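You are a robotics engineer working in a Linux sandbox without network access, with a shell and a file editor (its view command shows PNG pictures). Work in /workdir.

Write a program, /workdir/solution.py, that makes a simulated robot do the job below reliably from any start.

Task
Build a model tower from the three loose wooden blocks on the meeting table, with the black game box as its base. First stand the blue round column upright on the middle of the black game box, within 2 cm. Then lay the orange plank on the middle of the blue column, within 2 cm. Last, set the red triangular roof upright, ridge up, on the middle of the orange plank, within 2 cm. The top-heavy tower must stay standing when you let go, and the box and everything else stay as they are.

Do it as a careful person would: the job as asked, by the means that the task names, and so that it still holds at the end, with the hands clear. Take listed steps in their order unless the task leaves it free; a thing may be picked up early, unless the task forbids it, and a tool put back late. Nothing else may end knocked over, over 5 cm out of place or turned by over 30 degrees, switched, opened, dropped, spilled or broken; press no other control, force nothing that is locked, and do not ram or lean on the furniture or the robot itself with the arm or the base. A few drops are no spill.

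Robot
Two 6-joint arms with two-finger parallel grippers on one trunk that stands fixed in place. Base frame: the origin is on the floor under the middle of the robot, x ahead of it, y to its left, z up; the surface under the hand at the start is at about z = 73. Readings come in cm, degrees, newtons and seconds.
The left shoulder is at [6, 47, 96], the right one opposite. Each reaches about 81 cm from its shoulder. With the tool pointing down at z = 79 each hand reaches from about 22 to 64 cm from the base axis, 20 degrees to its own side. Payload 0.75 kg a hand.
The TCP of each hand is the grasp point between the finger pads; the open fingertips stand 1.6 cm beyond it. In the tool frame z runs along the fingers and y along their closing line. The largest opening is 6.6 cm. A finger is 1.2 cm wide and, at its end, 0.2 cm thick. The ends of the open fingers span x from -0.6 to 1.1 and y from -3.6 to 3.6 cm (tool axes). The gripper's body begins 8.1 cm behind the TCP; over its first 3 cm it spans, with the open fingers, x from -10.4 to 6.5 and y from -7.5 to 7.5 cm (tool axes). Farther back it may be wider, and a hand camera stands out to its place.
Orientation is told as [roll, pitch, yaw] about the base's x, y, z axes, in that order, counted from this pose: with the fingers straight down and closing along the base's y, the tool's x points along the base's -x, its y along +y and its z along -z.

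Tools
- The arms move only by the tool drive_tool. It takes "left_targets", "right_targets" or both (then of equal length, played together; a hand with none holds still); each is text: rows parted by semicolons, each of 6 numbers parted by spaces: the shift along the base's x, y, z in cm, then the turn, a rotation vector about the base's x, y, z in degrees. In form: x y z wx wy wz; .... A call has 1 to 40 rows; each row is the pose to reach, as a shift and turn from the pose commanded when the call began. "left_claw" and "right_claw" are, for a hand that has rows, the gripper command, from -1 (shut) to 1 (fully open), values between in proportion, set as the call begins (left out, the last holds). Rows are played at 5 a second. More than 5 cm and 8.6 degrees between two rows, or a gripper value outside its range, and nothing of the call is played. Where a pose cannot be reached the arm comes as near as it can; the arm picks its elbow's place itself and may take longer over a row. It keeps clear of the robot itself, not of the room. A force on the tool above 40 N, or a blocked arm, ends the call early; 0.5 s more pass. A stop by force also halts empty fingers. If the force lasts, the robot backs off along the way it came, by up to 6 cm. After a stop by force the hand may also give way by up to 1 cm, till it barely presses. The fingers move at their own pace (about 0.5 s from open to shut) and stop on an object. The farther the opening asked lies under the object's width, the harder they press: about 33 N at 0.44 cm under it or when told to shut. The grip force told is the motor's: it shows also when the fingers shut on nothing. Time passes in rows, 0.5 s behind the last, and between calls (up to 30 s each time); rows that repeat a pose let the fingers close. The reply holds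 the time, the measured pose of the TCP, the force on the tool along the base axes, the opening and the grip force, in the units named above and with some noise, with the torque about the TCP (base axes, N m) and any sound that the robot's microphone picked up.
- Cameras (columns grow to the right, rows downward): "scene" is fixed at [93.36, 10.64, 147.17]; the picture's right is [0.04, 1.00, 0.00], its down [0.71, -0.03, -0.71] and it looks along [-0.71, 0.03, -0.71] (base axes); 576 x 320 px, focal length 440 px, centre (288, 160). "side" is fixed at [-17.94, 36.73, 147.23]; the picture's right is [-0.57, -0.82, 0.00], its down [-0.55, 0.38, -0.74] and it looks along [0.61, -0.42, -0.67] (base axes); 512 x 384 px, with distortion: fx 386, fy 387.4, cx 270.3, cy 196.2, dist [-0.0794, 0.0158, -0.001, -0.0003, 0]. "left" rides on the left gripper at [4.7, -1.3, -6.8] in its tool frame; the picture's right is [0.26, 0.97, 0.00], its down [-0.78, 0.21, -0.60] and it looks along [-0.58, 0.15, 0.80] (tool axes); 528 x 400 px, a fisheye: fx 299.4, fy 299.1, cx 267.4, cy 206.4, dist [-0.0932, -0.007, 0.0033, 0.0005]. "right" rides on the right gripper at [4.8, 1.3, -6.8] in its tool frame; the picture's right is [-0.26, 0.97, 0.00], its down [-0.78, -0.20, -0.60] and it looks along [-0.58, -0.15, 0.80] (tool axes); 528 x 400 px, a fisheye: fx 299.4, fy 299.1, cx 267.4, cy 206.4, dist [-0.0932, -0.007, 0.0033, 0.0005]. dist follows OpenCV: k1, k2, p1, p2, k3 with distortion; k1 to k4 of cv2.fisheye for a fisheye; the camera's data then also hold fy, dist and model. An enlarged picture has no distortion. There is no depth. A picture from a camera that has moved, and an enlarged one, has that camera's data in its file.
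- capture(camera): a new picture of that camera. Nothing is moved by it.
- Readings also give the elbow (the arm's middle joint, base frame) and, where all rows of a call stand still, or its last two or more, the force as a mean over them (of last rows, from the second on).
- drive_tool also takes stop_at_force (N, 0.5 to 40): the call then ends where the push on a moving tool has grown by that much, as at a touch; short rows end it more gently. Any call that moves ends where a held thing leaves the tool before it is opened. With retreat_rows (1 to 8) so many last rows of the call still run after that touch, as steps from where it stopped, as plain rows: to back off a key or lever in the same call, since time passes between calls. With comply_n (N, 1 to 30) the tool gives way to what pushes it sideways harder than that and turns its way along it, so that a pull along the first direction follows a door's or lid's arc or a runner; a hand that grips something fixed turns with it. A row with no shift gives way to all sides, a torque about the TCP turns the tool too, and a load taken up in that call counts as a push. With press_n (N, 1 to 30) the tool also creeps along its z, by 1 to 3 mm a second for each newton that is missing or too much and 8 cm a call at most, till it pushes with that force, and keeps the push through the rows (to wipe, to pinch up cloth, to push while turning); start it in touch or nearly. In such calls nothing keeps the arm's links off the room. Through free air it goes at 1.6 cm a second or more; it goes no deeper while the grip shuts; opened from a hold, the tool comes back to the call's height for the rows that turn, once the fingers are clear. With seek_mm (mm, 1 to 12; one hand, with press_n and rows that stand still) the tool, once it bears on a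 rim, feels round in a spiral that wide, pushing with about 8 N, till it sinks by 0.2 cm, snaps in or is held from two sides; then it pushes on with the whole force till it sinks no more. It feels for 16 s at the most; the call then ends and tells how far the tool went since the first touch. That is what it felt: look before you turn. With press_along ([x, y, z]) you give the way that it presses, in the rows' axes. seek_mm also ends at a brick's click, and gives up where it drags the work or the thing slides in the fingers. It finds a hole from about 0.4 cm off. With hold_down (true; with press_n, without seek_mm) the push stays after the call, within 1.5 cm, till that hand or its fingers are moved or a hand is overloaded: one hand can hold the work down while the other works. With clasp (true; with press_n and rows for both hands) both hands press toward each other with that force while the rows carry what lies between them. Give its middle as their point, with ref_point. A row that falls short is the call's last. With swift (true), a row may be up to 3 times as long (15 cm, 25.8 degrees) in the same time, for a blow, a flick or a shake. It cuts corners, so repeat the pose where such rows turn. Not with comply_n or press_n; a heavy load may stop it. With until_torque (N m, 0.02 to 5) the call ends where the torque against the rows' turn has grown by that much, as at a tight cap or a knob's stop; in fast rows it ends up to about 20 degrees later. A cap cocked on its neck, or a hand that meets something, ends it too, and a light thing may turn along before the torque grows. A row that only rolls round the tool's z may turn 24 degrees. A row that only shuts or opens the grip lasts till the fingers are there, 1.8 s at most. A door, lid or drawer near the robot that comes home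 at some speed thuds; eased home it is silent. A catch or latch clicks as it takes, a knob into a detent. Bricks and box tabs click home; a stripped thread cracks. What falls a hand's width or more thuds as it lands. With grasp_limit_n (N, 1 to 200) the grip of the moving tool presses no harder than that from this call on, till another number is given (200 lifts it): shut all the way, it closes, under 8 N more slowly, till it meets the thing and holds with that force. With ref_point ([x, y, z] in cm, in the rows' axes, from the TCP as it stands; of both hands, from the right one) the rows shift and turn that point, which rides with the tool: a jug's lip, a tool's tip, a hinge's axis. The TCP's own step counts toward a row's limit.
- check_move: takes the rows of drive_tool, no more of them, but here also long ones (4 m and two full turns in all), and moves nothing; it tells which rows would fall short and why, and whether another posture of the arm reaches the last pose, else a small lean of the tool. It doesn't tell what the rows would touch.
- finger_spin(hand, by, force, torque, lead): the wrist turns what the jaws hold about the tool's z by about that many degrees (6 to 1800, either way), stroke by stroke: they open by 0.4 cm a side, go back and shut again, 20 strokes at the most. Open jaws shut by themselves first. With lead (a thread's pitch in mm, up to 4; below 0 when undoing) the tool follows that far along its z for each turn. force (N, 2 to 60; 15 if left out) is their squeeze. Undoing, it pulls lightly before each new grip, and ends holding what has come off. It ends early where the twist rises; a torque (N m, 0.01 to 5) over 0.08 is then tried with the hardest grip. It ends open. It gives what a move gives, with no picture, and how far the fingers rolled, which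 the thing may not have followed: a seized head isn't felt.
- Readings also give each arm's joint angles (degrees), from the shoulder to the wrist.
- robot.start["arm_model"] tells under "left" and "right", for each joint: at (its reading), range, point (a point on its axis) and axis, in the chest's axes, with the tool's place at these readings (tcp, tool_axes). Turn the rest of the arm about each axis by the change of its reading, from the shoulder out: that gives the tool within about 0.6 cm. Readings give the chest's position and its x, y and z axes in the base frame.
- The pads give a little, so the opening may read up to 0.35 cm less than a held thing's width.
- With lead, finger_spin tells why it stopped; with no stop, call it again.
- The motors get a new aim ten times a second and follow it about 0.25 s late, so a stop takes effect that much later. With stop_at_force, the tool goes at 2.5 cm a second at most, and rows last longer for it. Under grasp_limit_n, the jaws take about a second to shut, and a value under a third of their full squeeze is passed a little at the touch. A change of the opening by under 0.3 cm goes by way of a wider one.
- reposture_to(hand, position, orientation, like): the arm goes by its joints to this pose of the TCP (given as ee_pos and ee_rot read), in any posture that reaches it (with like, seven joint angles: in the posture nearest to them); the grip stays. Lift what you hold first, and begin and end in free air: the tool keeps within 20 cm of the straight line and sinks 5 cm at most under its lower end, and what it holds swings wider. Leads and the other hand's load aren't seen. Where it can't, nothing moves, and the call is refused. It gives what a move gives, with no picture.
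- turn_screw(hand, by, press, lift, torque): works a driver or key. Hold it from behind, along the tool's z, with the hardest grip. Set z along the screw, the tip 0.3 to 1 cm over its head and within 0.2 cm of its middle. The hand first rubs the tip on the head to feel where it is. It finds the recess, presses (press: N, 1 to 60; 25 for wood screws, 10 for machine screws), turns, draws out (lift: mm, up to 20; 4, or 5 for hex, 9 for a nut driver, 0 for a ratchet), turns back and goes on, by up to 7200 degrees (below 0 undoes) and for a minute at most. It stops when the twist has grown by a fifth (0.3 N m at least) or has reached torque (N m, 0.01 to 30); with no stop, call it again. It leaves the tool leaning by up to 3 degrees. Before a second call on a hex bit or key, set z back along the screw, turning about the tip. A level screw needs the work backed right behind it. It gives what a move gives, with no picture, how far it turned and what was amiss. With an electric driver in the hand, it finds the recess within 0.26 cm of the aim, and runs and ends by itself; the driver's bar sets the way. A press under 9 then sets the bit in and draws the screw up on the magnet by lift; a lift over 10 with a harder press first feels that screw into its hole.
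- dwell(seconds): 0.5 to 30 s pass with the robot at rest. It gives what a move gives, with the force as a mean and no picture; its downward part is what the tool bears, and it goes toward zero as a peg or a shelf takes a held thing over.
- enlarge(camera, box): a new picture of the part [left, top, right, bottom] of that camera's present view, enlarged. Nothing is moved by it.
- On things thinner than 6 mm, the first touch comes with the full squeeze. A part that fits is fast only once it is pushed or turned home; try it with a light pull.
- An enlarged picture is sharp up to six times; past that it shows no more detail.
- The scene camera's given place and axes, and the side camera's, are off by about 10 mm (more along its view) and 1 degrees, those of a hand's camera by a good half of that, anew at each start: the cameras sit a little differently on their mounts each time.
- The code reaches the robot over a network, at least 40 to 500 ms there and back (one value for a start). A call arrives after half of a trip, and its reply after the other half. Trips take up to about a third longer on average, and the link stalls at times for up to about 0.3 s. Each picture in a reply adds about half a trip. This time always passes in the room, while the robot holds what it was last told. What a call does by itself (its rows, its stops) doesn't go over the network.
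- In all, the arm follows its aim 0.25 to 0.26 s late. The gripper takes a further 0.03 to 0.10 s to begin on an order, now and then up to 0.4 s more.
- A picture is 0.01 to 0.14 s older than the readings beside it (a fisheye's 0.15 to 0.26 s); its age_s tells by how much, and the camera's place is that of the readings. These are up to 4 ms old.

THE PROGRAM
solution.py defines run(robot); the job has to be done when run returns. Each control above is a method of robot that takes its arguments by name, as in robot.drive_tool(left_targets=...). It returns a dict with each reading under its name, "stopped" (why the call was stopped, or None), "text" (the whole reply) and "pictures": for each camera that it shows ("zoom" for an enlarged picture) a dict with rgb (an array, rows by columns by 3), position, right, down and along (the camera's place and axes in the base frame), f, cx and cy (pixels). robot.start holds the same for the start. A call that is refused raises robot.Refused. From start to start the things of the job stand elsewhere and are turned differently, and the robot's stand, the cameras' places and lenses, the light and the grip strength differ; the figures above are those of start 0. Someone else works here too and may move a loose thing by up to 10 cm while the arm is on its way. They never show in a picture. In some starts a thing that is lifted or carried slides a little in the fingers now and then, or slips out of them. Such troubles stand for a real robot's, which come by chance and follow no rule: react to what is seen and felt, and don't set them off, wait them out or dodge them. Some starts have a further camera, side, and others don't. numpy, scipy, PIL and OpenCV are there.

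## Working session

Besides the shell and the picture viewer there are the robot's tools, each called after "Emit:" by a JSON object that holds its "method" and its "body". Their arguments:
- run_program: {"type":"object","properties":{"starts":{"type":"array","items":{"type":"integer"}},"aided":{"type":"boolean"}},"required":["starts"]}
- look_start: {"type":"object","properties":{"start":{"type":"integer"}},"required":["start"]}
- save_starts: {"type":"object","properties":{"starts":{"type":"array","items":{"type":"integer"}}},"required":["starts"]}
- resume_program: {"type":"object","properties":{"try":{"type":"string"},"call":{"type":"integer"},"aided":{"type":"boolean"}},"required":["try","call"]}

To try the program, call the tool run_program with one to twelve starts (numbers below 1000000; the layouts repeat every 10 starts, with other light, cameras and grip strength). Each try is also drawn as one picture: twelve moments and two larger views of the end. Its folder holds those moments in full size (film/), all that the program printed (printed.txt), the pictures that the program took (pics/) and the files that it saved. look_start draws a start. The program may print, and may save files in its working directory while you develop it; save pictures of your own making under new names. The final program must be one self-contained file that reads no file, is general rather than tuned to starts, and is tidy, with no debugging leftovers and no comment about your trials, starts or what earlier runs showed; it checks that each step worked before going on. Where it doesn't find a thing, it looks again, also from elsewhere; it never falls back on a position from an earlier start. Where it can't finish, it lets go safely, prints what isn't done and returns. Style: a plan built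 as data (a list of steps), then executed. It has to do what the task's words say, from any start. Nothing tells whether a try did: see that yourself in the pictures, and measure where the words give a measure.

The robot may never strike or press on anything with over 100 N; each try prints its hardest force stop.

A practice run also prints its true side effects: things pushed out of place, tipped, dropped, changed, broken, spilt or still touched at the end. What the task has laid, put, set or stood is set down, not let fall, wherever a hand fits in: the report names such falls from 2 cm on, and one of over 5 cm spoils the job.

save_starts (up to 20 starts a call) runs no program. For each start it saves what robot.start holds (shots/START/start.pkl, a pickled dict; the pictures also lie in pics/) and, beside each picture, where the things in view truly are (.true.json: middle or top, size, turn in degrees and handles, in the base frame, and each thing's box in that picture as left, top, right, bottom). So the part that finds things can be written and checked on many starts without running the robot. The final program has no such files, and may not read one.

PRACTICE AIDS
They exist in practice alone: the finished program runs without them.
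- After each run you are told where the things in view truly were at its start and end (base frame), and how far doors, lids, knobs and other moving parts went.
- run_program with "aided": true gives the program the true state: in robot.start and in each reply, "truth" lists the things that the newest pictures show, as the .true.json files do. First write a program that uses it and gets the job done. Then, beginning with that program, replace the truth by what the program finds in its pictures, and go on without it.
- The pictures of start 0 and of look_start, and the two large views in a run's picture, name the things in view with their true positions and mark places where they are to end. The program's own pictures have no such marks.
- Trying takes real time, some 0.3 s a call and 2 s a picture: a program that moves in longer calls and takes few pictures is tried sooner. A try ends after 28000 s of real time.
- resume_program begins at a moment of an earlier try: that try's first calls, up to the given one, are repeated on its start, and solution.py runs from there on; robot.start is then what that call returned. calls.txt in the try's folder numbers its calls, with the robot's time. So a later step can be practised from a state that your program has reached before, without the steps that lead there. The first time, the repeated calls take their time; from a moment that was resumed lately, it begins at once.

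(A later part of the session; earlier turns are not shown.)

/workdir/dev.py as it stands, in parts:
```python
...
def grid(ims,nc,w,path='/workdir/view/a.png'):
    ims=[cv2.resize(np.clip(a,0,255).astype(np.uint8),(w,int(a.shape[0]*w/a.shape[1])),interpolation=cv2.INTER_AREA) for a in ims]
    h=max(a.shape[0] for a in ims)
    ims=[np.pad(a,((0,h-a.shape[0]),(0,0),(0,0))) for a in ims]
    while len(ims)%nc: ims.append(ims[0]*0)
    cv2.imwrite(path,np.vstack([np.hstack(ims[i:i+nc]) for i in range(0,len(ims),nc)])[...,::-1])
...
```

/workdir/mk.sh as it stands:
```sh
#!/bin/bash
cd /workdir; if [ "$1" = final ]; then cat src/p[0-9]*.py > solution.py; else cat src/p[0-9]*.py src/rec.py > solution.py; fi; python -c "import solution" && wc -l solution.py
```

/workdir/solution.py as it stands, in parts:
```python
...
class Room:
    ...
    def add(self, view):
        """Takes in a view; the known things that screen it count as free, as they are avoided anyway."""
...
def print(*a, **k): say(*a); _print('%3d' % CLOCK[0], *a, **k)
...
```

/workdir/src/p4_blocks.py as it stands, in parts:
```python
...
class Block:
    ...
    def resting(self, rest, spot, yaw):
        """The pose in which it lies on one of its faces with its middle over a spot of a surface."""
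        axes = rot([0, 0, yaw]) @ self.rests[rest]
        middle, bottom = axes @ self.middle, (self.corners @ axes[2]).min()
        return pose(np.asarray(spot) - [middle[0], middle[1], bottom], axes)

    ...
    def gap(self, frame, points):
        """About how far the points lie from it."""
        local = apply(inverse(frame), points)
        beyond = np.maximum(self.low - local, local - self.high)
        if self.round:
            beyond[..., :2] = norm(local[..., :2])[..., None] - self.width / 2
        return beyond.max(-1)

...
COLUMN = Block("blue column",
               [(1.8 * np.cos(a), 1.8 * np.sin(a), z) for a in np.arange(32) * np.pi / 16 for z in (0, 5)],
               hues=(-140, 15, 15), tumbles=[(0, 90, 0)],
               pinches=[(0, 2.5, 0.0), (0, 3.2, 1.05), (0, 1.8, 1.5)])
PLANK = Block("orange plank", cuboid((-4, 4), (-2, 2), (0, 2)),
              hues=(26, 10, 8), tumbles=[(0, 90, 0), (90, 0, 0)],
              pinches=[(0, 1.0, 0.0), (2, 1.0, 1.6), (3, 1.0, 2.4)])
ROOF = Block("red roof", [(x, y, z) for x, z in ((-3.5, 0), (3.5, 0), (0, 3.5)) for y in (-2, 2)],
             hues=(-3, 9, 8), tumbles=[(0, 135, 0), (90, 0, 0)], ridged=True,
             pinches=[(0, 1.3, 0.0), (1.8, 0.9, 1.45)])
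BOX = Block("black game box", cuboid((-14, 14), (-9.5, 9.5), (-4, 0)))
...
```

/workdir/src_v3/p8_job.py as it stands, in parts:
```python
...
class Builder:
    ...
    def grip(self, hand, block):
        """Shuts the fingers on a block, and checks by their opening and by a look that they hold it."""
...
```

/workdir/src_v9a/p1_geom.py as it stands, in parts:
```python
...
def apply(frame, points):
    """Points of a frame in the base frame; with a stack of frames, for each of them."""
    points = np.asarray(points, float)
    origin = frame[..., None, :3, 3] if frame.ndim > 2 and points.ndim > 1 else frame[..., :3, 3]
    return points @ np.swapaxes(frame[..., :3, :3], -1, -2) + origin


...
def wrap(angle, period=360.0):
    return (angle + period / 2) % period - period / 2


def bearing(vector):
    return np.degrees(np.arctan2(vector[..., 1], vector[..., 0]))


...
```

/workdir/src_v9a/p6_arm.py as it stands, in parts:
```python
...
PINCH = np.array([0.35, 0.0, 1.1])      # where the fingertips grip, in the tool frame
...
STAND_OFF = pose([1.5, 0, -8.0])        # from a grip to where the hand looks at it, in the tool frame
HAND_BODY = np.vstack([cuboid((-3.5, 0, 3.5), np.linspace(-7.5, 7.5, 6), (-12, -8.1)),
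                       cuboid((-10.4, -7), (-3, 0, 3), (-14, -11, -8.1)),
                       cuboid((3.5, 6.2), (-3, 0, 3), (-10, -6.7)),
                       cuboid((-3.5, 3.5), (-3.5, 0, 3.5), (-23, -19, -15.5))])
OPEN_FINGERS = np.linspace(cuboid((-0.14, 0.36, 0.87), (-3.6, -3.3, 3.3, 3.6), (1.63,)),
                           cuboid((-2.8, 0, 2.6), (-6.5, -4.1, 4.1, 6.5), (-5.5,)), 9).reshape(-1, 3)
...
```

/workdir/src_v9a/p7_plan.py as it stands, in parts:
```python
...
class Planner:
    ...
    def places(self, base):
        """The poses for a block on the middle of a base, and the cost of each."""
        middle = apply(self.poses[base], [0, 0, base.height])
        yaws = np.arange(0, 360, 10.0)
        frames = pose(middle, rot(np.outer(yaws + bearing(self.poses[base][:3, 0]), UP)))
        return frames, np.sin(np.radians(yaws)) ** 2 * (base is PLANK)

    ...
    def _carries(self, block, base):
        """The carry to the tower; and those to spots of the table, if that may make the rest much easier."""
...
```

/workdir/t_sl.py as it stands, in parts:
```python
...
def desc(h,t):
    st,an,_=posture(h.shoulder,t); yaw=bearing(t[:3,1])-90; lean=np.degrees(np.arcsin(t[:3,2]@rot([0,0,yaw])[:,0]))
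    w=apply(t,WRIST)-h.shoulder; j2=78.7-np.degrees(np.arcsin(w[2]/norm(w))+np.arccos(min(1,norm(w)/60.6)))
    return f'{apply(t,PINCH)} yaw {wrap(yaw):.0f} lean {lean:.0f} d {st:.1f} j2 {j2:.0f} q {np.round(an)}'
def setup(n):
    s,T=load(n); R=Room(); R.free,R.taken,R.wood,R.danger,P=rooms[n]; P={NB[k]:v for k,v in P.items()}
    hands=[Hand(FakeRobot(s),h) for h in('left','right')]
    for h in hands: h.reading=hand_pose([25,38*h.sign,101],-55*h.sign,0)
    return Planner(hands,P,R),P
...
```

```bash
cd /workdir && cat src/p2_lid.py
```

```text
# ---------------------------------------------------------------- the box's lid

class Lid:
    """The print on the lid, from the lid's middle: x along the title, y toward it."""

    BLACK, SKY, SUN, TITLE = (40, 40, 40), (225, 195, 150), (225, 180, 60), (130, 128, 122)
    HILLS = [(60, 115, 65), (205, 205, 200), (50, 85, 150)]
    STATIONS = [-12.55, -8.33, -4.05, 0.1, 4.35, 8.6, 12.75]
    RIDGES = [[3.87] * 7,
              [-0.5, -0.35, 0.2, -0.62, -1.75, -0.33, -0.97],
              [-3.47, -3.3, -2.05, -3.55, -2.95, -1.6, -2.25],
              [-3.47, -5.25, -3.42, -5.92, -5.33, -6.12, -5.45],
              [-8.42] * 7]
    SUN_MIDDLE, SUN_RADII = np.array([3.85, 1.15]), np.array([2.3, 1.25])
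    TITLE_CORNERS = [(-10.7, 4.95), (10.95, 4.95), (10.95, 8.65), (-10.7, 8.65)]

    def __init__(self):
        ridges = [np.column_stack([self.STATIONS, ridge]) for ridge in self.RIDGES]
        bands = [self.BLACK, self.SKY, *self.HILLS, self.BLACK]
        angles = np.linspace(0, 2 * np.pi, 25)
        sun = self.SUN_MIDDLE + self.SUN_RADII * np.column_stack([np.cos(angles), np.sin(angles)])
        self.patches = [(np.vstack([upper, lower[::-1]]), colour)
                        for upper, lower, colour in zip(ridges, ridges[1:], bands[1:])]
        self.patches += [(sun, self.SUN), (np.array(self.TITLE_CORNERS), self.TITLE)]
        borders = [(ridge, above, below) for ridge, above, below in zip(ridges, bands, bands[1:])]
        for upper, lower, colour in zip(ridges, ridges[1:], bands[1:]):
            borders += [([upper[0], lower[0]], colour, self.BLACK),
                        ([upper[-1], lower[-1]], self.BLACK, colour)]
        borders.append((sun, self.SUN, self.SKY))
        rows = []
        for line, left, right in borders:
            for start, end in zip(line, line[1:]):
                if norm(end - start) > 0.2:
                    points, tangents = along_line([*start, 0], [*end, 0], 0.4, trim=0.05)
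                    rows += [(p, t, left, right) for p, t in zip(points, tangents)]
        self.points, self.tangents, self.left, self.right = (np.array(c, float) for c in zip(*rows))

    def template(self, cell):
        """The lid seen from above, rows along y and columns along x."""
        fine = 8 / cell
        width, height = np.round(BOX_SIZE[:2] / cell).astype(int)
        image = np.full((height * 8, width * 8, 3), self.BLACK, np.float32)
        for corners, colour in self.patches:
            cv2.fillPoly(image, [np.int32((corners + BOX_SIZE[:2] / 2) * fine)], colour)
        return cv2.resize(image, (width, height), interpolation=cv2.INTER_AREA)

    def edges(self, view, frame, reach):
        """Where the print's borders are found, within `reach` pixels of where they should be."""
        scan = Scan(view, apply(frame, self.points), self.tangents @ frame[:3, :3].T, reach, BOX)
        left, right = self.left[scan.kept], self.right[scan.kept]
        wanted = unit(left - right)[:, None]
        contrast = scan.ahead(scan.colours) - scan.behind(scan.colours)
        likeness = np.sum(unit(contrast) * wanted, -1)
        for side, colour in ((scan.ahead, left), (scan.behind, right)):
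            likeness -= 0.5 * np.maximum(0, norm(tint(side(scan.colours)) - tint(colour)[:, None]) - 0.3)
        return scan.best(np.sum(scan.slope * wanted, -1), np.clip((likeness - 0.7) / 0.2, 0, 1))


def tint(colours):
    """Colours apart from their brightness; dark ones count as grey."""
    mean = colours.mean(-1, keepdims=True)
    return (colours - mean) / (mean + 40)


# ---------------------------------------------------------------- fitting shapes to pictures

@dataclass
class Edges:
    """Points of a shape, and how far along the normals they were found in a picture."""
    points: np.ndarray
    normals: np.ndarray
    offsets: np.ndarray
    weights: np.ndarray         # from 0 to 1: how surely each was found
    shares: np.ndarray          # from 0 to 1: how much each counts; little if foreshortened or in glare


class Scan:
    """Colour profiles across a shape's edges; they run to the left of each edge's direction."""

    def __init__(self, view, points, tangents, reach, shape=None, side=3):
        """Edges are sought within `reach` pixels, and the colours beside them `side` pixels off."""
        pixels = view.pixels(points)
        self.kept = view.shows(pixels, points) & view.sees(points, shape)
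        self.points, pixels = points[self.kept], pixels[self.kept]
        way = (view.pixels(self.points + 0.05 * tangents[self.kept]) - pixels) / 0.05
        self.normals = unit(np.column_stack([way[:, 1], -way[:, 0]]))
        self.reach, self.side = reach, side
        self.marks = np.arange(-reach - side, reach + side + 1.0)
        self.pixels = pixels[:, None] + self.marks[:, None] * self.normals[:, None]
        self.colours = view.sample(self.pixels)
        self.slope = gaussian_filter1d(self.colours, 0.8, axis=1, order=1, mode="nearest") * side / 3
        dazzle = np.clip((self.colours[:, reach:-reach].min((1, 2)) - 170) / 50, 0, 0.9)
        self.shares = np.minimum(1, 1.2 * norm(way) / view.scale(self.points)) * (1 - dazzle)
        shown = view.shows(self.pixels, self.points[:, None])
        self.usable = shown & self.ahead(shown) & self.behind(shown) & (abs(self.marks) <= reach)

    def ahead(self, values):
        return np.roll(values, -self.side, axis=1)

    def behind(self, values):
        return np.roll(values, self.side, axis=1)

    def best(self, strength, likeness):
        """Each profile's most fitting peak of strength."""
        before, after = np.roll(strength, 1, axis=1), np.roll(strength, -1, axis=1)
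        peak = self.usable & (strength >= before) & (strength > after) & (strength > 1.5)
        quality = peak * likeness * strength ** 2 / (strength ** 2 + 5.0 ** 2)
        chosen = np.argmax(quality * np.exp(-0.7 * (self.marks / self.reach) ** 2), axis=1)
        at = np.arange(len(chosen)), chosen
        bend = np.minimum(before[at] - 2 * strength[at] + after[at], -1e-6)
        offsets = self.marks[chosen] + np.clip(0.5 * (before[at] - after[at]) / bend, -0.5, 0.5)
        return Edges(self.points, self.normals, offsets, quality[at], self.shares)


@dataclass
class Fit:
    """A shape as fitted to a view."""
    view: View                  # at its corrected place
    pose: np.ndarray
    doubt: np.ndarray           # about that pose
    found: float                # how many of the shape's edge points were found
    sought: float               # how many are in view

    @property
    def support(self):
        return self.found / max(1, self.sought)


def fit(view, shape, frame, slack, reaches, start=None):
    """Moves a shape within its slack, and the view's carrier within its doubt, till the edges agree.

    The carrier sets out from `start`, if that is given.
    """
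    priors = view.carrier, frame
    firmness = np.linalg.inv(block_diag(view.doubt, doubt_of(slack)))
    view = copy(view)
    view.carrier = view.carrier if start is None else start
    for reach in reaches:
        edges = shape.edges(view, frame, reach)
        here = view.pixels(edges.points)
        pull = np.column_stack([np.sum((view.pixels(edges.points + 0.01 * axis) - here) * edges.normals, -1)
                                for axis in np.eye(3)]) / 0.01
        jacobian = np.hstack([-pull, -np.radians(np.cross(edges.points - view.carrier[:3, 3], pull)),
                              pull, np.radians(np.cross(edges.points - frame[:3, 3], pull))])
        drift = np.r_[step_between(priors[0], view.carrier), step_between(priors[1], frame)]
        step = np.zeros(12)
        for scale in np.geomspace(0.7 * reach, max(0.7, 0.12 * reach), 6):
            misses = (edges.offsets - jacobian @ step) / scale
            trust = edges.weights * np.maximum(edges.shares, 0.5) / (1 + misses ** 2) ** 1.5
            weighted = jacobian.T * trust / (3.0 ** 2 * max(1, scale))
            doubt = np.linalg.inv(weighted @ jacobian + firmness)
            step = doubt @ (weighted @ edges.offsets - firmness @ drift)
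        view.carrier, frame = moved(view.carrier, step[:6]), moved(frame, step[6:])
    view.doubt = doubt[:6, :6]
    edges = shape.edges(view, frame, 4)
    near = abs(edges.offsets) < np.maximum(1.5, 0.09 * view.scale(edges.points))
    return Fit(view, frame, doubt[6:, 6:], edges.shares @ (near & (edges.weights > 0.15)), edges.shares.sum())


def narrowing(reach, rounds=5):
    """Search ranges in pixels for the rounds of a fit."""
    return (*np.geomspace(np.clip(reach, 4, 45), 3, rounds).round().astype(int), 3)


LID = Lid()


def top_view(view, middle, half, cell, height, shape):
    """The picture laid onto a level square, rows along y and columns along x, and what it shows."""
    marks = np.arange(-half + cell / 2, half, cell)
    x, y = np.meshgrid(middle[0] + marks, middle[1] + marks)
    points = np.stack([x, y, np.full_like(x, height)], -1)
    pixels = view.pixels(points)
    return view.sample(pixels).astype(np.float32), view.shows(pixels, points) & view.sees(points, shape)


def lid_candidates(view, middle, half, cell=0.5):
    """The likeliest poses of the lid in a view, from matching its print at every turn."""
    def relief(colours, shown):
        layers = np.dstack([2 * tint(colours), np.log(colours.mean(-1) + 40)]).astype(np.float32)
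        weight = np.float32(shown)[..., None]

        def around(values):
            return (cv2.GaussianBlur(values * weight, (0, 0), 2 / cell)
                    / (cv2.GaussianBlur(weight, (0, 0), 2 / cell)[..., None] + 1e-3))

        layers = (layers - around(layers)) * weight
        return layers / np.sqrt(around(layers ** 2).sum(-1, keepdims=True) + 0.1 ** 2)

    image = relief(*top_view(view, middle, half, cell, LID_Z, BOX))
    template = LID.template(cell)
    template = relief(template, np.ones(template.shape[:2]))
    centre = (len(image) - 1) / 2
    peaks = []
    for yaw in range(0, 360, 5):
        turned = cv2.warpAffine(image, cv2.getRotationMatrix2D((centre, centre), yaw, 1), image.shape[:2])
        _, score, _, corner = cv2.minMaxLoc(cv2.matchTemplate(turned, template, cv2.TM_CCORR))
        offset = (np.add(corner, (np.array(template.shape[1::-1]) - 1) / 2) - centre) * cell
        peaks.append((score, pose([*middle[:2], LID_Z], rot([0, 0, yaw])) @ pose([*offset, 0])))
    return [frame for _, frame in sorted(peaks, key=lambda peak: -peak[0])[:6]]


def find_lid(view, believed):
    """The lid as fitted in a view, where it is believed to be or anywhere else; None if not there."""
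    def poses():
        if believed is not None:
            yield believed
        yield from lid_candidates(view, WORK_MIDDLE, 55)

    for frame in poses():
        lid = fit(view, LID, frame, (3, 3, 1e-3, 1e-3, 1e-3, 8), narrowing(16))
        if lid.found >= 100 and lid.support >= 0.5:
            return lid
    return None


def align(view, lid, start=None):
    """The view at the place that the lid's print tells; None if too little of that is made out."""
    loose, fits = copy(view), []
    for loose.doubt in (view.doubt, 16 * view.doubt):
        rough = fit(loose, LID, lid, FIRM, narrowing(max(8, 2.5 * loose.play(lid[:3, 3])), 7), start)
        fine = fit(view, LID, lid, FIRM, narrowing(4, 2), rough.view.carrier)
        fits.append(fine if fine.found > 0.75 * rough.found else rough)
    best = max(fits, key=lambda result: result.found)
    step = step_between(view.carrier, best.view.carrier)
    likely = start is not None or step @ np.linalg.solve(view.doubt + doubt_of([0.25] * 6), step) < 6 ** 2
    return best.view if likely and best.found >= 25 and best.support >= 0.55 else None
```

```bash
cd /workdir && ./mk.sh final && awk 'length>110' solution.py; python - <<'EOF'
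import ast,re,collections
s=open('/workdir/solution.py').read(); t=ast.parse(s)
words=collections.Counter(re.findall(r'[A-Za-z_]\w*',re.sub(r'""".*?"""|#[^\n]*','',s,flags=re.S)))
print('once:',[w for w,c in words.items() if c==1 and any((isinstance(n,(ast.FunctionDef,ast.ClassDef)) and n.name==w) or (isinstance(n,ast.Name) and isinstance(n.ctx,ast.Store) and n.id==w) or (isinstance(n,ast.Attribute) and isinstance(n.ctx,ast.Store) and n.attr==w) or (isinstance(n,ast.arg) and n.arg==w) or (isinstance(n,ast.alias) and n.name==w) for n in ast.walk(t))])
for f in ast.walk(t):
    if isinstance(f,ast.FunctionDef):
        st={n.id for n in ast.walk(f) if isinstance(n,ast.Name) and isinstance(n.ctx,ast.Store)}|{a.arg for a in f.args.args}
        ld={n.id for n in ast.walk(f) if isinstance(n,ast.Name) and isinstance(n.ctx,ast.Load)}
        u=st-ld-{'_','self'}
        if u: print(f.name,u)
at=collections.defaultdict(set)
for n in ast.walk(t):
    if isinstance(n,ast.Attribute): at[n.attr].add(type(n.ctx).__name__)
print('stored only:',[a for a,c in at.items() if c=={'Store'}])
print(re.findall(r'open\(|pickle|truth|debug|TODO|start \d',s))
EOF
grep -n "print(" solution.py; grep -c "" solution.py
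```

```text
1849 solution.py
once: ['numpy', 'run']
stored only: []
[]
1536:                print("The box has been moved.")
1623:                print(f"Trouble: {trouble}.")
1846:        print(f"Trouble: {error!r}.")
1849:        print(f"Not done: {step.text}.")
1849
```

```bash
cd /workdir && cp solution.py final_v9_backup.txt && md5sum solution.py
```

```text
f4b873e5023fd2b10b0a60a540c76c09  solution.py
```

Emit:
{"method": "run_program", "body": {"starts": [200,201,202,203,204,205,206,207,208,209,210,211]}}

```text
start 200: the program ran to its end; ended at 339 s after 225 calls; force stops 0; side effects: none; picture: runs/048_start200/film.png
truly, at the start (base frame, cm): toy column middle [42.4, 24.5, 75.5], turned 152.0 degrees; game box middle [44.4, 1.1, 75.0], turned 140.0 degrees; toy plank middle [49.8, 18.2, 74.0], turned -135.0 degrees; toy roof middle [26.0, -12.6, 74.7], turned -135.0 degrees; torn carton front flap middle [54.8, 61.5, 96.6], turned to 100.0 degrees (shut 0.0, open 130.0); bag of wetsuits middle [72.7, 52.0, 91.3], turned -118.0 degrees; torn carton middle [72.7, 52.0, 83.0], turned -118.0 degrees; swim fin middle [84.8, 38.9, 108.4], turned -52.0 degrees
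truly, at the end (base frame, cm): toy column middle [44.7, 0.8, 79.5], turned 159.0 degrees; game box middle [44.4, 1.1, 75.0], turned 139.0 degrees; toy plank middle [44.6, 0.6, 83.0], turned -61.0 degrees; toy roof middle [44.4, 0.6, 85.7], turned 98.0 degrees; torn carton front flap middle [54.8, 61.5, 96.6], turned to 100.0 degrees (shut 0.0, open 130.0)
truly, parts that move: torn carton front flap turns from 0 (shut) to 130 (open) degrees: 100 at the start, 100 to 100 on the way, 100 at the end
Trouble: the orange plank is no longer between the fingers.
Trouble: the orange plank is no longer between the fingers.

start 201: the program ran to its end; ended at 427 s after 248 calls; force stops 0; side effects: none; picture: runs/048_start201/film.png
truly, at the start (base frame, cm): toy column middle [43.4, 6.8, 75.5], turned -172.0 degrees; game box middle [52.3, -6.1, 75.0], turned -135.0 degrees; toy plank middle [52.6, 17.1, 74.0], turned -135.0 degrees; toy roof middle [25.5, -14.7, 74.7], turned -135.0 degrees
truly, at the end (base frame, cm): toy column middle [52.5, -5.8, 79.5], turned -179.0 degrees; game box middle [52.3, -6.1, 75.0], turned -135.0 degrees; toy plank middle [52.6, -5.8, 83.0], turned -134.0 degrees; toy roof middle [52.5, -5.6, 85.7], turned 56.0 degrees; torn carton front flap middle [54.8, 61.5, 96.6], turned to 100.0 degrees (shut 0.0, open 130.0)
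truly, parts that move: torn carton front flap turns from 0 (shut) to 130 (open) degrees: 100 at the start, 100 to 100 on the way, 100 at the end
Trouble: the orange plank is not where it was seen.
Trouble: the orange plank is no longer between the fingers.

start 202: the program ran to its end; ended at 327 s after 210 calls; force stops 0; side effects: none; picture: runs/048_start202/film.png
truly, at the start (base frame, cm): toy column middle [52.5, 4.0, 75.5], turned -135.0 degrees; game box middle [49.5, -12.0, 75.0], turned 132.0 degrees; toy plank middle [55.2, 13.2, 74.0], turned -135.0 degrees; toy roof middle [28.8, -15.8, 74.7], turned -135.0 degrees
truly, at the end (base frame, cm): toy column middle [49.5, -12.0, 79.5], turned -102.0 degrees; game box middle [49.5, -12.0, 75.0], turned 132.0 degrees; toy plank middle [49.5, -11.8, 83.0], turned 82.0 degrees; toy roof middle [49.5, -11.7, 85.7], turned 81.0 degrees; torn carton front flap middle [51.2, 58.0, 96.6], turned to 100.0 degrees (shut 0.0, open 130.0)
truly, parts that move: torn carton front flap turns from 0 (shut) to 130 (open) degrees: 100 at the start, 100 to 100 on the way, 100 at the end

start 203: the program ran to its end; ended at 324 s after 169 calls; force stops 0; side effects: none; picture: runs/048_start203/film.png
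truly, at the start (base frame, cm): toy column middle [43.9, 34.0, 75.5], turned 121.0 degrees; game box middle [51.3, 0.2, 75.0], turned -31.0 degrees; toy plank middle [59.9, 18.7, 74.0], turned -135.0 degrees; toy roof middle [25.0, -10.2, 74.7], turned -135.0 degrees; torn carton front flap middle [54.7, 61.5, 96.6], turned to 100.0 degrees (shut 0.0, open 130.0); bag of wetsuits middle [72.7, 52.0, 91.3], turned -118.0 degrees; torn carton middle [72.7, 52.0, 83.0], turned -118.0 degrees; swim fin middle [84.8, 38.9, 108.4], turned -52.0 degrees
truly, at the end (base frame, cm): toy column middle [51.4, 0.1, 79.5], turned 28.0 degrees; game box middle [51.3, 0.2, 75.0], turned -31.0 degrees; toy plank middle [51.3, 0.1, 83.0], turned 140.0 degrees; toy roof middle [20.5, -2.9, 74.8], turned -127.0 degrees; torn carton front flap middle [54.7, 61.5, 96.6], turned to 100.0 degrees (shut 0.0, open 130.0)
truly, parts that move: torn carton front flap turns from 0 (shut) to 130 (open) degrees: 100 at the start, 100 to 100 on the way, 100 at the end
Trouble: the red roof is not where it was seen.
Trouble: neither hand can get at the red roof and take it to its place.
Trouble: neither hand can get at the red roof and take it to its place.
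Trouble: neither hand can get at the red roof and take it to its place.
Trouble: neither hand can get at the red roof and take it to its place.
Trouble: neither hand can get at the red roof and take it to its place.
Trouble: neither hand can get at the red roof and take it to its place.
Trouble: neither hand can get at the red roof and take it to its place.
Not done: set the red roof, ridge up, on the middle of the orange plank.

start 204: the program ran to its end; ended at 201 s after 158 calls; force stops 0; side effects: none; picture: runs/048_start204/film.png
truly, at the start (base frame, cm): toy column middle [46.4, 7.5, 75.5], turned 27.0 degrees; game box middle [42.2, -18.9, 75.0], turned 94.0 degrees; toy plank middle [67.3, -20.8, 74.0], turned -180.0 degrees; toy roof middle [24.4, -19.4, 74.7], turned -180.0 degrees; game box middle [39.9, -66.8, 80.7], turned -81.0 degrees; game box middle [39.3, -64.3, 75.6], turned -77.0 degrees
truly, at the end (base frame, cm): toy column middle [42.3, -18.7, 79.5], turned 95.0 degrees; game box middle [42.2, -18.9, 75.0], turned 94.0 degrees; toy plank middle [42.3, -18.6, 83.0], turned 164.0 degrees; toy roof middle [42.5, -19.0, 85.7], turned -17.0 degrees; game box middle [39.9, -66.8, 80.7], turned -81.0 degrees; game box middle [39.3, -64.3, 75.6], turned -77.0 degrees

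start 205: the program ran to its end; ended at 248 s after 161 calls; force stops 0; side effects: none; picture: runs/048_start205/film.png
truly, at the start (base frame, cm): toy column middle [42.2, 23.0, 75.5], turned 50.0 degrees; game box middle [36.2, 6.5, 75.0], turned 127.0 degrees; toy plank middle [55.2, 18.5, 74.0], turned -135.0 degrees; toy roof middle [25.7, -17.3, 74.7], turned -135.0 degrees; torn carton front flap middle [51.2, 58.0, 96.6], turned to 100.0 degrees (shut 0.0, open 130.0); bag of wetsuits middle [69.2, 48.5, 91.3], turned -118.0 degrees; torn carton middle [69.2, 48.5, 83.0], turned -118.0 degrees; swim fin middle [81.3, 35.3, 108.4], turned -52.0 degrees
truly, at the end (base frame, cm): toy column middle [36.1, 6.5, 79.5], turned 47.0 degrees; game box middle [36.2, 6.5, 75.0], turned 127.0 degrees; toy plank middle [36.4, 6.4, 83.0], turned 158.0 degrees; toy roof middle [36.5, 6.3, 85.7], turned 18.0 degrees; torn carton front flap middle [51.2, 58.0, 96.6], turned to 100.0 degrees (shut 0.0, open 130.0)
truly, parts that move: torn carton front flap turns from 0 (shut) to 130 (open) degrees: 100 at the start, 100 to 100 on the way, 100 at the end

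start 206: the program ran to its end; ended at 749 s after 432 calls; force stops 0; side effects: none; picture: runs/048_start206/film.png
truly, at the start (base frame, cm): toy column middle [50.3, 21.9, 75.5], turned 86.0 degrees; game box middle [51.8, -3.8, 75.0], turned -56.0 degrees; toy plank middle [63.6, 18.2, 74.0], turned -135.0 degrees; toy roof middle [29.0, -17.8, 74.7], turned -135.0 degrees; torn carton front flap middle [61.8, 54.5, 96.6], turned to 100.0 degrees (shut 0.0, open 130.0)
truly, at the end (base frame, cm): toy column middle [46.5, -5.5, 79.5], turned 69.0 degrees; game box middle [46.4, -5.5, 75.0], turned -56.0 degrees; toy plank middle [46.6, -5.5, 83.0], turned 105.0 degrees; toy roof middle [46.6, -5.6, 85.7], turned -85.0 degrees; torn carton front flap middle [61.8, 54.5, 96.6], turned to 100.0 degrees (shut 0.0, open 130.0)
truly, parts that move: torn carton front flap turns from 0 (shut) to 130 (open) degrees: 100 at the start, 100 to 100 on the way, 100 at the end
Trouble: the blue column is no longer between the fingers.
The box has been moved.
Trouble: there is no free path for the left hand.
Trouble: the orange plank is no longer between the fingers.
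Trouble: the orange plank is not where it was seen.
Trouble: the orange plank is not where it was seen.
Trouble: the left arm was stopped: it fell short of its path.
Trouble: the red roof is no longer between the fingers.

start 207: the program ran to its end; ended at 329 s after 181 calls; force stops 0; side effects: none; picture: runs/048_start207/film.png
truly, at the start (base frame, cm): toy column middle [50.3, 32.6, 75.5], turned 63.0 degrees; game box middle [51.8, 4.6, 75.0], turned 14.0 degrees; toy plank middle [42.6, 33.4, 74.0], turned -135.0 degrees; toy roof middle [21.5, -3.0, 74.7], turned -135.0 degrees; torn carton front flap middle [54.8, 61.5, 96.6], turned to 100.0 degrees (shut 0.0, open 130.0); bag of wetsuits middle [72.7, 52.0, 91.3], turned -118.0 degrees; torn carton middle [72.7, 52.0, 83.0], turned -118.0 degrees
truly, at the end (base frame, cm): toy column middle [51.8, 4.3, 79.5], turned -36.0 degrees; game box middle [51.8, 4.6, 75.0], turned 14.0 degrees; toy plank middle [51.9, 4.4, 83.0], turned 163.0 degrees; toy roof middle [51.8, 4.5, 85.7], turned -16.0 degrees; torn carton front flap middle [54.8, 61.5, 96.6], turned to 100.0 degrees (shut 0.0, open 130.0)
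truly, parts that move: torn carton front flap turns from 0 (shut) to 130 (open) degrees: 100 at the start, 100 to 100 on the way, 100 at the end
Trouble: the orange plank is no longer between the fingers.

start 208: the program ran to its end; ended at 225 s after 157 calls; force stops 0; side effects: none; picture: runs/048_start208/film.png
truly, at the start (base frame, cm): toy column middle [45.2, 5.9, 75.5], turned 13.0 degrees; game box middle [45.3, -14.7, 75.0], turned 72.0 degrees; toy plank middle [67.2, -14.5, 74.0], turned 180.0 degrees; toy roof middle [22.4, -20.9, 74.7], turned 180.0 degrees; game box middle [39.9, -56.8, 80.7], turned -81.0 degrees; game box middle [39.3, -54.3, 75.6], turned -77.0 degrees
truly, at the end (base frame, cm): toy column middle [45.1, -14.7, 79.5], turned 25.0 degrees; game box middle [45.3, -14.7, 75.0], turned 72.0 degrees; toy plank middle [44.8, -14.8, 83.0], turned 142.0 degrees; toy roof middle [44.8, -14.9, 85.7], turned -39.0 degrees; game box middle [39.9, -56.8, 80.7], turned -81.0 degrees; game box middle [39.3, -54.3, 75.6], turned -77.0 degrees

start 209: the program ran to its end; ended at 434 s after 266 calls; force stops 0; side effects: none; picture: runs/048_start209/film.png
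truly, at the start (base frame, cm): toy column middle [39.6, 25.6, 75.5], turned 147.0 degrees; game box middle [41.3, -9.2, 75.0], turned -135.0 degrees; toy plank middle [47.7, 14.5, 74.0], turned -135.0 degrees; toy roof middle [29.8, -31.0, 74.7], turned -135.0 degrees; torn carton front flap middle [51.2, 50.9, 96.6], turned to 100.0 degrees (shut 0.0, open 130.0); bag of wetsuits middle [69.2, 41.4, 91.3], turned -118.0 degrees; torn carton middle [69.2, 41.4, 83.0], turned -118.0 degrees; swim fin middle [81.3, 28.2, 108.4], turned -52.0 degrees
truly, at the end (base frame, cm): toy column middle [41.4, -9.2, 79.5], turned 78.0 degrees; game box middle [41.3, -9.2, 75.0], turned -135.0 degrees; toy plank middle [41.5, -9.2, 83.0], turned -95.0 degrees; toy roof middle [41.7, -9.1, 85.7], turned 95.0 degrees; torn carton front flap middle [51.2, 50.9, 96.6], turned to 100.0 degrees (shut 0.0, open 130.0)
truly, parts that move: torn carton front flap turns from 0 (shut) to 130 (open) degrees: 100 at the start, 100 to 100 on the way, 100 at the end
Trouble: the blue column is no longer between the fingers.
Trouble: the orange plank is no longer between the fingers.

start 210: the program ran to its end; ended at 233 s after 168 calls; force stops 0; side effects: none; picture: runs/048_start210/film.png
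truly, at the start (base frame, cm): toy column middle [42.4, 24.5, 75.5], turned 152.0 degrees; game box middle [44.4, 1.1, 75.0], turned 140.0 degrees; toy plank middle [49.8, 18.3, 74.0], turned -135.0 degrees; toy roof middle [26.0, -12.6, 74.7], turned -135.0 degrees; torn carton front flap middle [54.7, 61.5, 96.6], turned to 100.0 degrees (shut 0.0, open 130.0)
truly, at the end (base frame, cm): toy column middle [44.5, 1.1, 79.5], turned 103.0 degrees; game box middle [44.4, 1.1, 75.0], turned 140.0 degrees; toy plank middle [44.4, 1.1, 83.0], turned -61.0 degrees; toy roof middle [44.3, 1.2, 85.7], turned 99.0 degrees; torn carton front flap middle [54.7, 61.5, 96.6], turned to 100.0 degrees (shut 0.0, open 130.0)
truly, parts that move: torn carton front flap turns from 0 (shut) to 130 (open) degrees: 100 at the start, 100 to 100 on the way, 100 at the end
Trouble: the orange plank is not where it was seen.

start 211: the program ran to its end; ended at 284 s after 207 calls; force stops 0; side effects: none; picture: runs/048_start211/film.png
truly, at the start (base frame, cm): toy column middle [43.4, 6.8, 75.5], turned -172.0 degrees; game box middle [52.3, -6.1, 75.0], turned -135.0 degrees; toy plank middle [52.6, 17.1, 74.0], turned -135.0 degrees; toy roof middle [25.5, -14.7, 74.7], turned -135.0 degrees; torn carton front flap middle [54.7, 61.5, 96.6], turned to 100.0 degrees (shut 0.0, open 130.0)
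truly, at the end (base frame, cm): toy column middle [52.4, -6.0, 79.5], turned 173.0 degrees; game box middle [52.3, -6.1, 75.0], turned -135.0 degrees; toy plank middle [52.5, -5.9, 83.0], turned -114.0 degrees; toy roof middle [52.6, -5.7, 85.7], turned 55.0 degrees; torn carton front flap middle [54.7, 61.5, 96.6], turned to 100.0 degrees (shut 0.0, open 130.0)
truly, parts that move: torn carton front flap turns from 0 (shut) to 130 (open) degrees: 100 at the start, 100 to 100 on the way, 100 at the end
```

View /workdir/runs/048_start203/film.png

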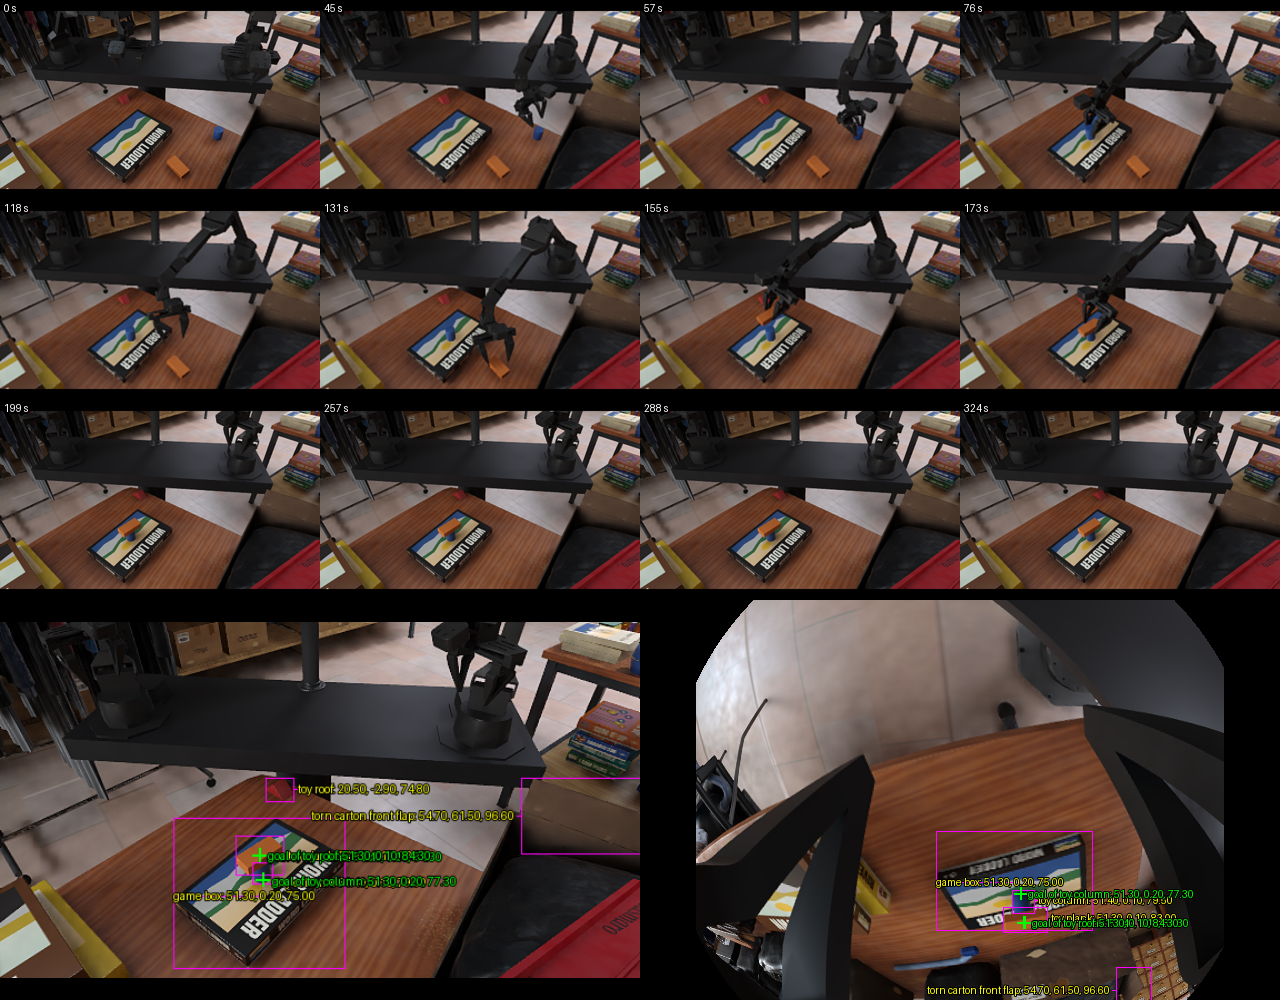

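```bash
cd /workdir && ls runs/048_start203/pics | grep png | tr '\n' ' '; echo; tail -60 runs/048_start203/calls.txt | tr '\n' ';'; echo; cat runs/048_start206/printed.txt; cat t_c.py
```

```text
000_left.png 000_right.png 000_scene.png 000_side.png 006_left.png 020_left.png 025_left.png 029_left.png 034_left.png 043_left.png 050_left.png 061_left.png 065_left.png 080_left.png 089_left.png 092_left.png 098_left.png 101_left.png 105_left.png 113_left.png 117_left.png 125_left.png 128_left.png 140_left.png 144_scene.png 145_side.png 147_left.png 149_right.png 153_left.png 155_scene.png 156_side.png 158_left.png 160_right.png 161_scene.png 162_side.png 164_left.png 166_right.png 167_scene.png 168_side.png 170_left.png 172_right.png 173_scene.png 174_side.png 176_left.png 178_right.png 179_scene.png 180_side.png 182_left.png 184_right.png 185_scene.png 186_side.png 188_left.png 190_right.png 
110 182.4 s capture;111 183.4 s drive_tool;112 184.4 s drive_tool;113 185.2 s drive_tool;114 186.3 s drive_tool;115 187.2 s drive_tool;116 188.1 s drive_tool;117 188.9 s drive_tool;118 189.8 s drive_tool;119 190.7 s drive_tool;120 191.8 s dwell;121 192.0 s capture;122 194.0 s drive_tool;123 199.2 s drive_tool;124 199.4 s capture;125 199.6 s capture;126 200.9 s dwell;127 201.1 s capture;128 202.5 s dwell;129 202.7 s capture;130 234.0 s drive_tool;131 235.2 s dwell;132 235.4 s capture;133 241.7 s drive_tool;134 241.9 s capture;135 242.1 s capture;136 243.4 s dwell;137 243.5 s capture;138 245.0 s dwell;139 245.2 s capture;140 257.2 s capture;141 257.4 s capture;142 258.7 s dwell;143 258.8 s capture;144 260.1 s dwell;145 260.3 s capture;146 271.6 s capture;147 271.9 s capture;148 273.1 s dwell;149 273.3 s capture;150 274.6 s dwell;151 274.8 s capture;152 288.1 s capture;153 288.4 s capture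;154 289.6 s dwell;155 289.8 s capture;156 291.0 s dwell;157 291.2 s capture;158 304.2 s capture;159 304.4 s capture;160 305.7 s dwell;161 305.9 s capture;162 307.1 s dwell;163 307.3 s capture;164 320.6 s capture;165 320.8 s capture;166 322.1 s dwell;167 322.2 s capture;168 323.5 s dwell;169 323.7 s capture;
Trouble: the blue column is no longer between the fingers.
The box has been moved.
Trouble: there is no free path for the left hand.
Trouble: the orange plank is no longer between the fingers.
Trouble: the orange plank is not where it was seen.
Trouble: the orange plank is not where it was seen.
Trouble: the left arm was stopped: it fell short of its path.
Trouble: the red roof is no longer between the fingers.
from dev import *
def show(run,a,b,side):
    calls=[e for e in pickle.load(open(f'runs/{run}/log.pkl','rb')) if e[0]=='call']
    for i,e in enumerate(calls,1):
        if a<=i<=b and e[1]!='capture':
            r=e[3]; rows=e[2].get(side+'_targets','').split(';')
            print(i,e[1][:5],len(rows),rows if i in (50,52) else rows[-1][:45],e[2].get(side+'_claw',''),'|',r['clock'],r[side+'_ee_pos'],r[side+'_ee_rot'],r[side+'_ft_force'],r[side+'_wrist_torque'],r[side+'_grip_width'],r[side+'_joint angles'],r[side+'_elbow'],r['stopped'])
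show(sys.argv[1],int(sys.argv[2]),int(sys.argv[3]),sys.argv[4])
```

```bash
cd /workdir && cat > /tmp/q.py <<'EOF'
import sys; sys.path.insert(0,'/workdir')
from t_sl import *
pl,P=setup(3)
P[COLUMN]=pl.places(BOX)[0][0]; P[PLANK]=pl.places(COLUMN)[0][0]
print(P[BOX][:3,3])
for dx in (1,0,-0.5,-1,-1.5):
  for yaw in (53,):
    P[ROOF]=ROOF.resting(0,[20.5+dx,-2.9,73],yaw)
    t=time.time(); legs=pl._carries(ROOF,PLANK); l=min(legs,key=lambda l:l.cost)
    tool=P[ROOF]@l.grip
    print(dx,yaw,'cost %.1f'%l.cost,l.hand.side,desc(l.hand,tool),'grip',apply(l.grip,PINCH),'skew',wrap(bearing(l.grip[:3,1])-90,180).round(),'fgap',[pl.gap(apply(x,OPEN_FINGERS),ROOF).round(2) for x in(tool,tool@STAND_OFF)],'bgap',[pl.gap(apply(x,HAND_BODY),ROOF).round(2) for x in(tool,tool@STAND_OFF)],l.spot is None,round(time.time()-t,1))
EOF
python /tmp/q.py; cat runs/048_start203/pics/155_scene.json | head -40 | tr -d '\n '; echo; ls runs/048_start203/pics | tail -5
```

```text
[50.88  0.38 77.  ]
1 53 cost 6.6 left [21.25 -2.72 74.49] yaw -159 lean 38 d 52.9 j2 54 q [-40.  69. 119.  24.] grip [0.   0.31 1.49] skew -32.0 fgap [np.float64(0.82), np.float64(3.93)] bgap [np.float64(1.94), np.float64(5.55)] True 16.0
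0 53 cost 10.7 left [20.25 -2.72 74.49] yaw -159 lean 53 d 53.6 j2 60 q [-52.  77. 127.  19.] grip [0.   0.31 1.49] skew -32.0 fgap [np.float64(0.66), np.float64(2.29)] bgap [np.float64(0.88), np.float64(1.28)] True 16.4
-0.5 53 cost 11.6 left [19.75 -2.72 74.49] yaw -159 lean 53 d 53.3 j2 59 q [-53.  77. 127.  19.] grip [0.   0.31 1.49] skew -32.0 fgap [np.float64(0.5), np.float64(2.42)] bgap [np.float64(1.22), np.float64(1.28)] True 14.6
-1 53 cost 107.8 right [19.5 -2.9 74.5] yaw -127 lean -45 d 33.0 j2 34 q [-133.   28.  -22.   45.] grip [0.  0.  1.5] skew 0.0 fgap [np.float64(-2.46), np.float64(-2.45)] bgap [np.float64(-2.46), np.float64(-1.82)] True 0.8
-1.5 53 cost 107.6 right [19.  -2.9 74.5] yaw -127 lean -45 d 32.9 j2 34 q [-132.   28.  -22.   45.] grip [0.  0.  1.5] skew 0.0 fgap [np.float64(-2.46), np.float64(-2.45)] bgap [np.float64(-2.46), np.float64(-1.82)] True 0.8
{"position":[100.4,16.3,138.87],"right":[-0.105,0.9945,0.0],"down":[0.6344,0.067,-0.7701],"along":[-0.7658,-0.0809,-0.638],"f":368.9,"cx":288.0,"cy":160.0,"age_s":0.024}
186_side.png
188_left.json
188_left.png
190_right.json
190_right.png
```

```bash
cd /workdir && python - <<'EOF'
from dev import *
d='runs/048_start203/pics/'
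ims=[cv2.imread(d+n)[...,::-1] for n in ('140_left.png','153_left.png','155_scene.png','156_side.png','158_left.png','160_right.png')]
grid(ims,3,528)
EOF
```

```text
(no output)
```

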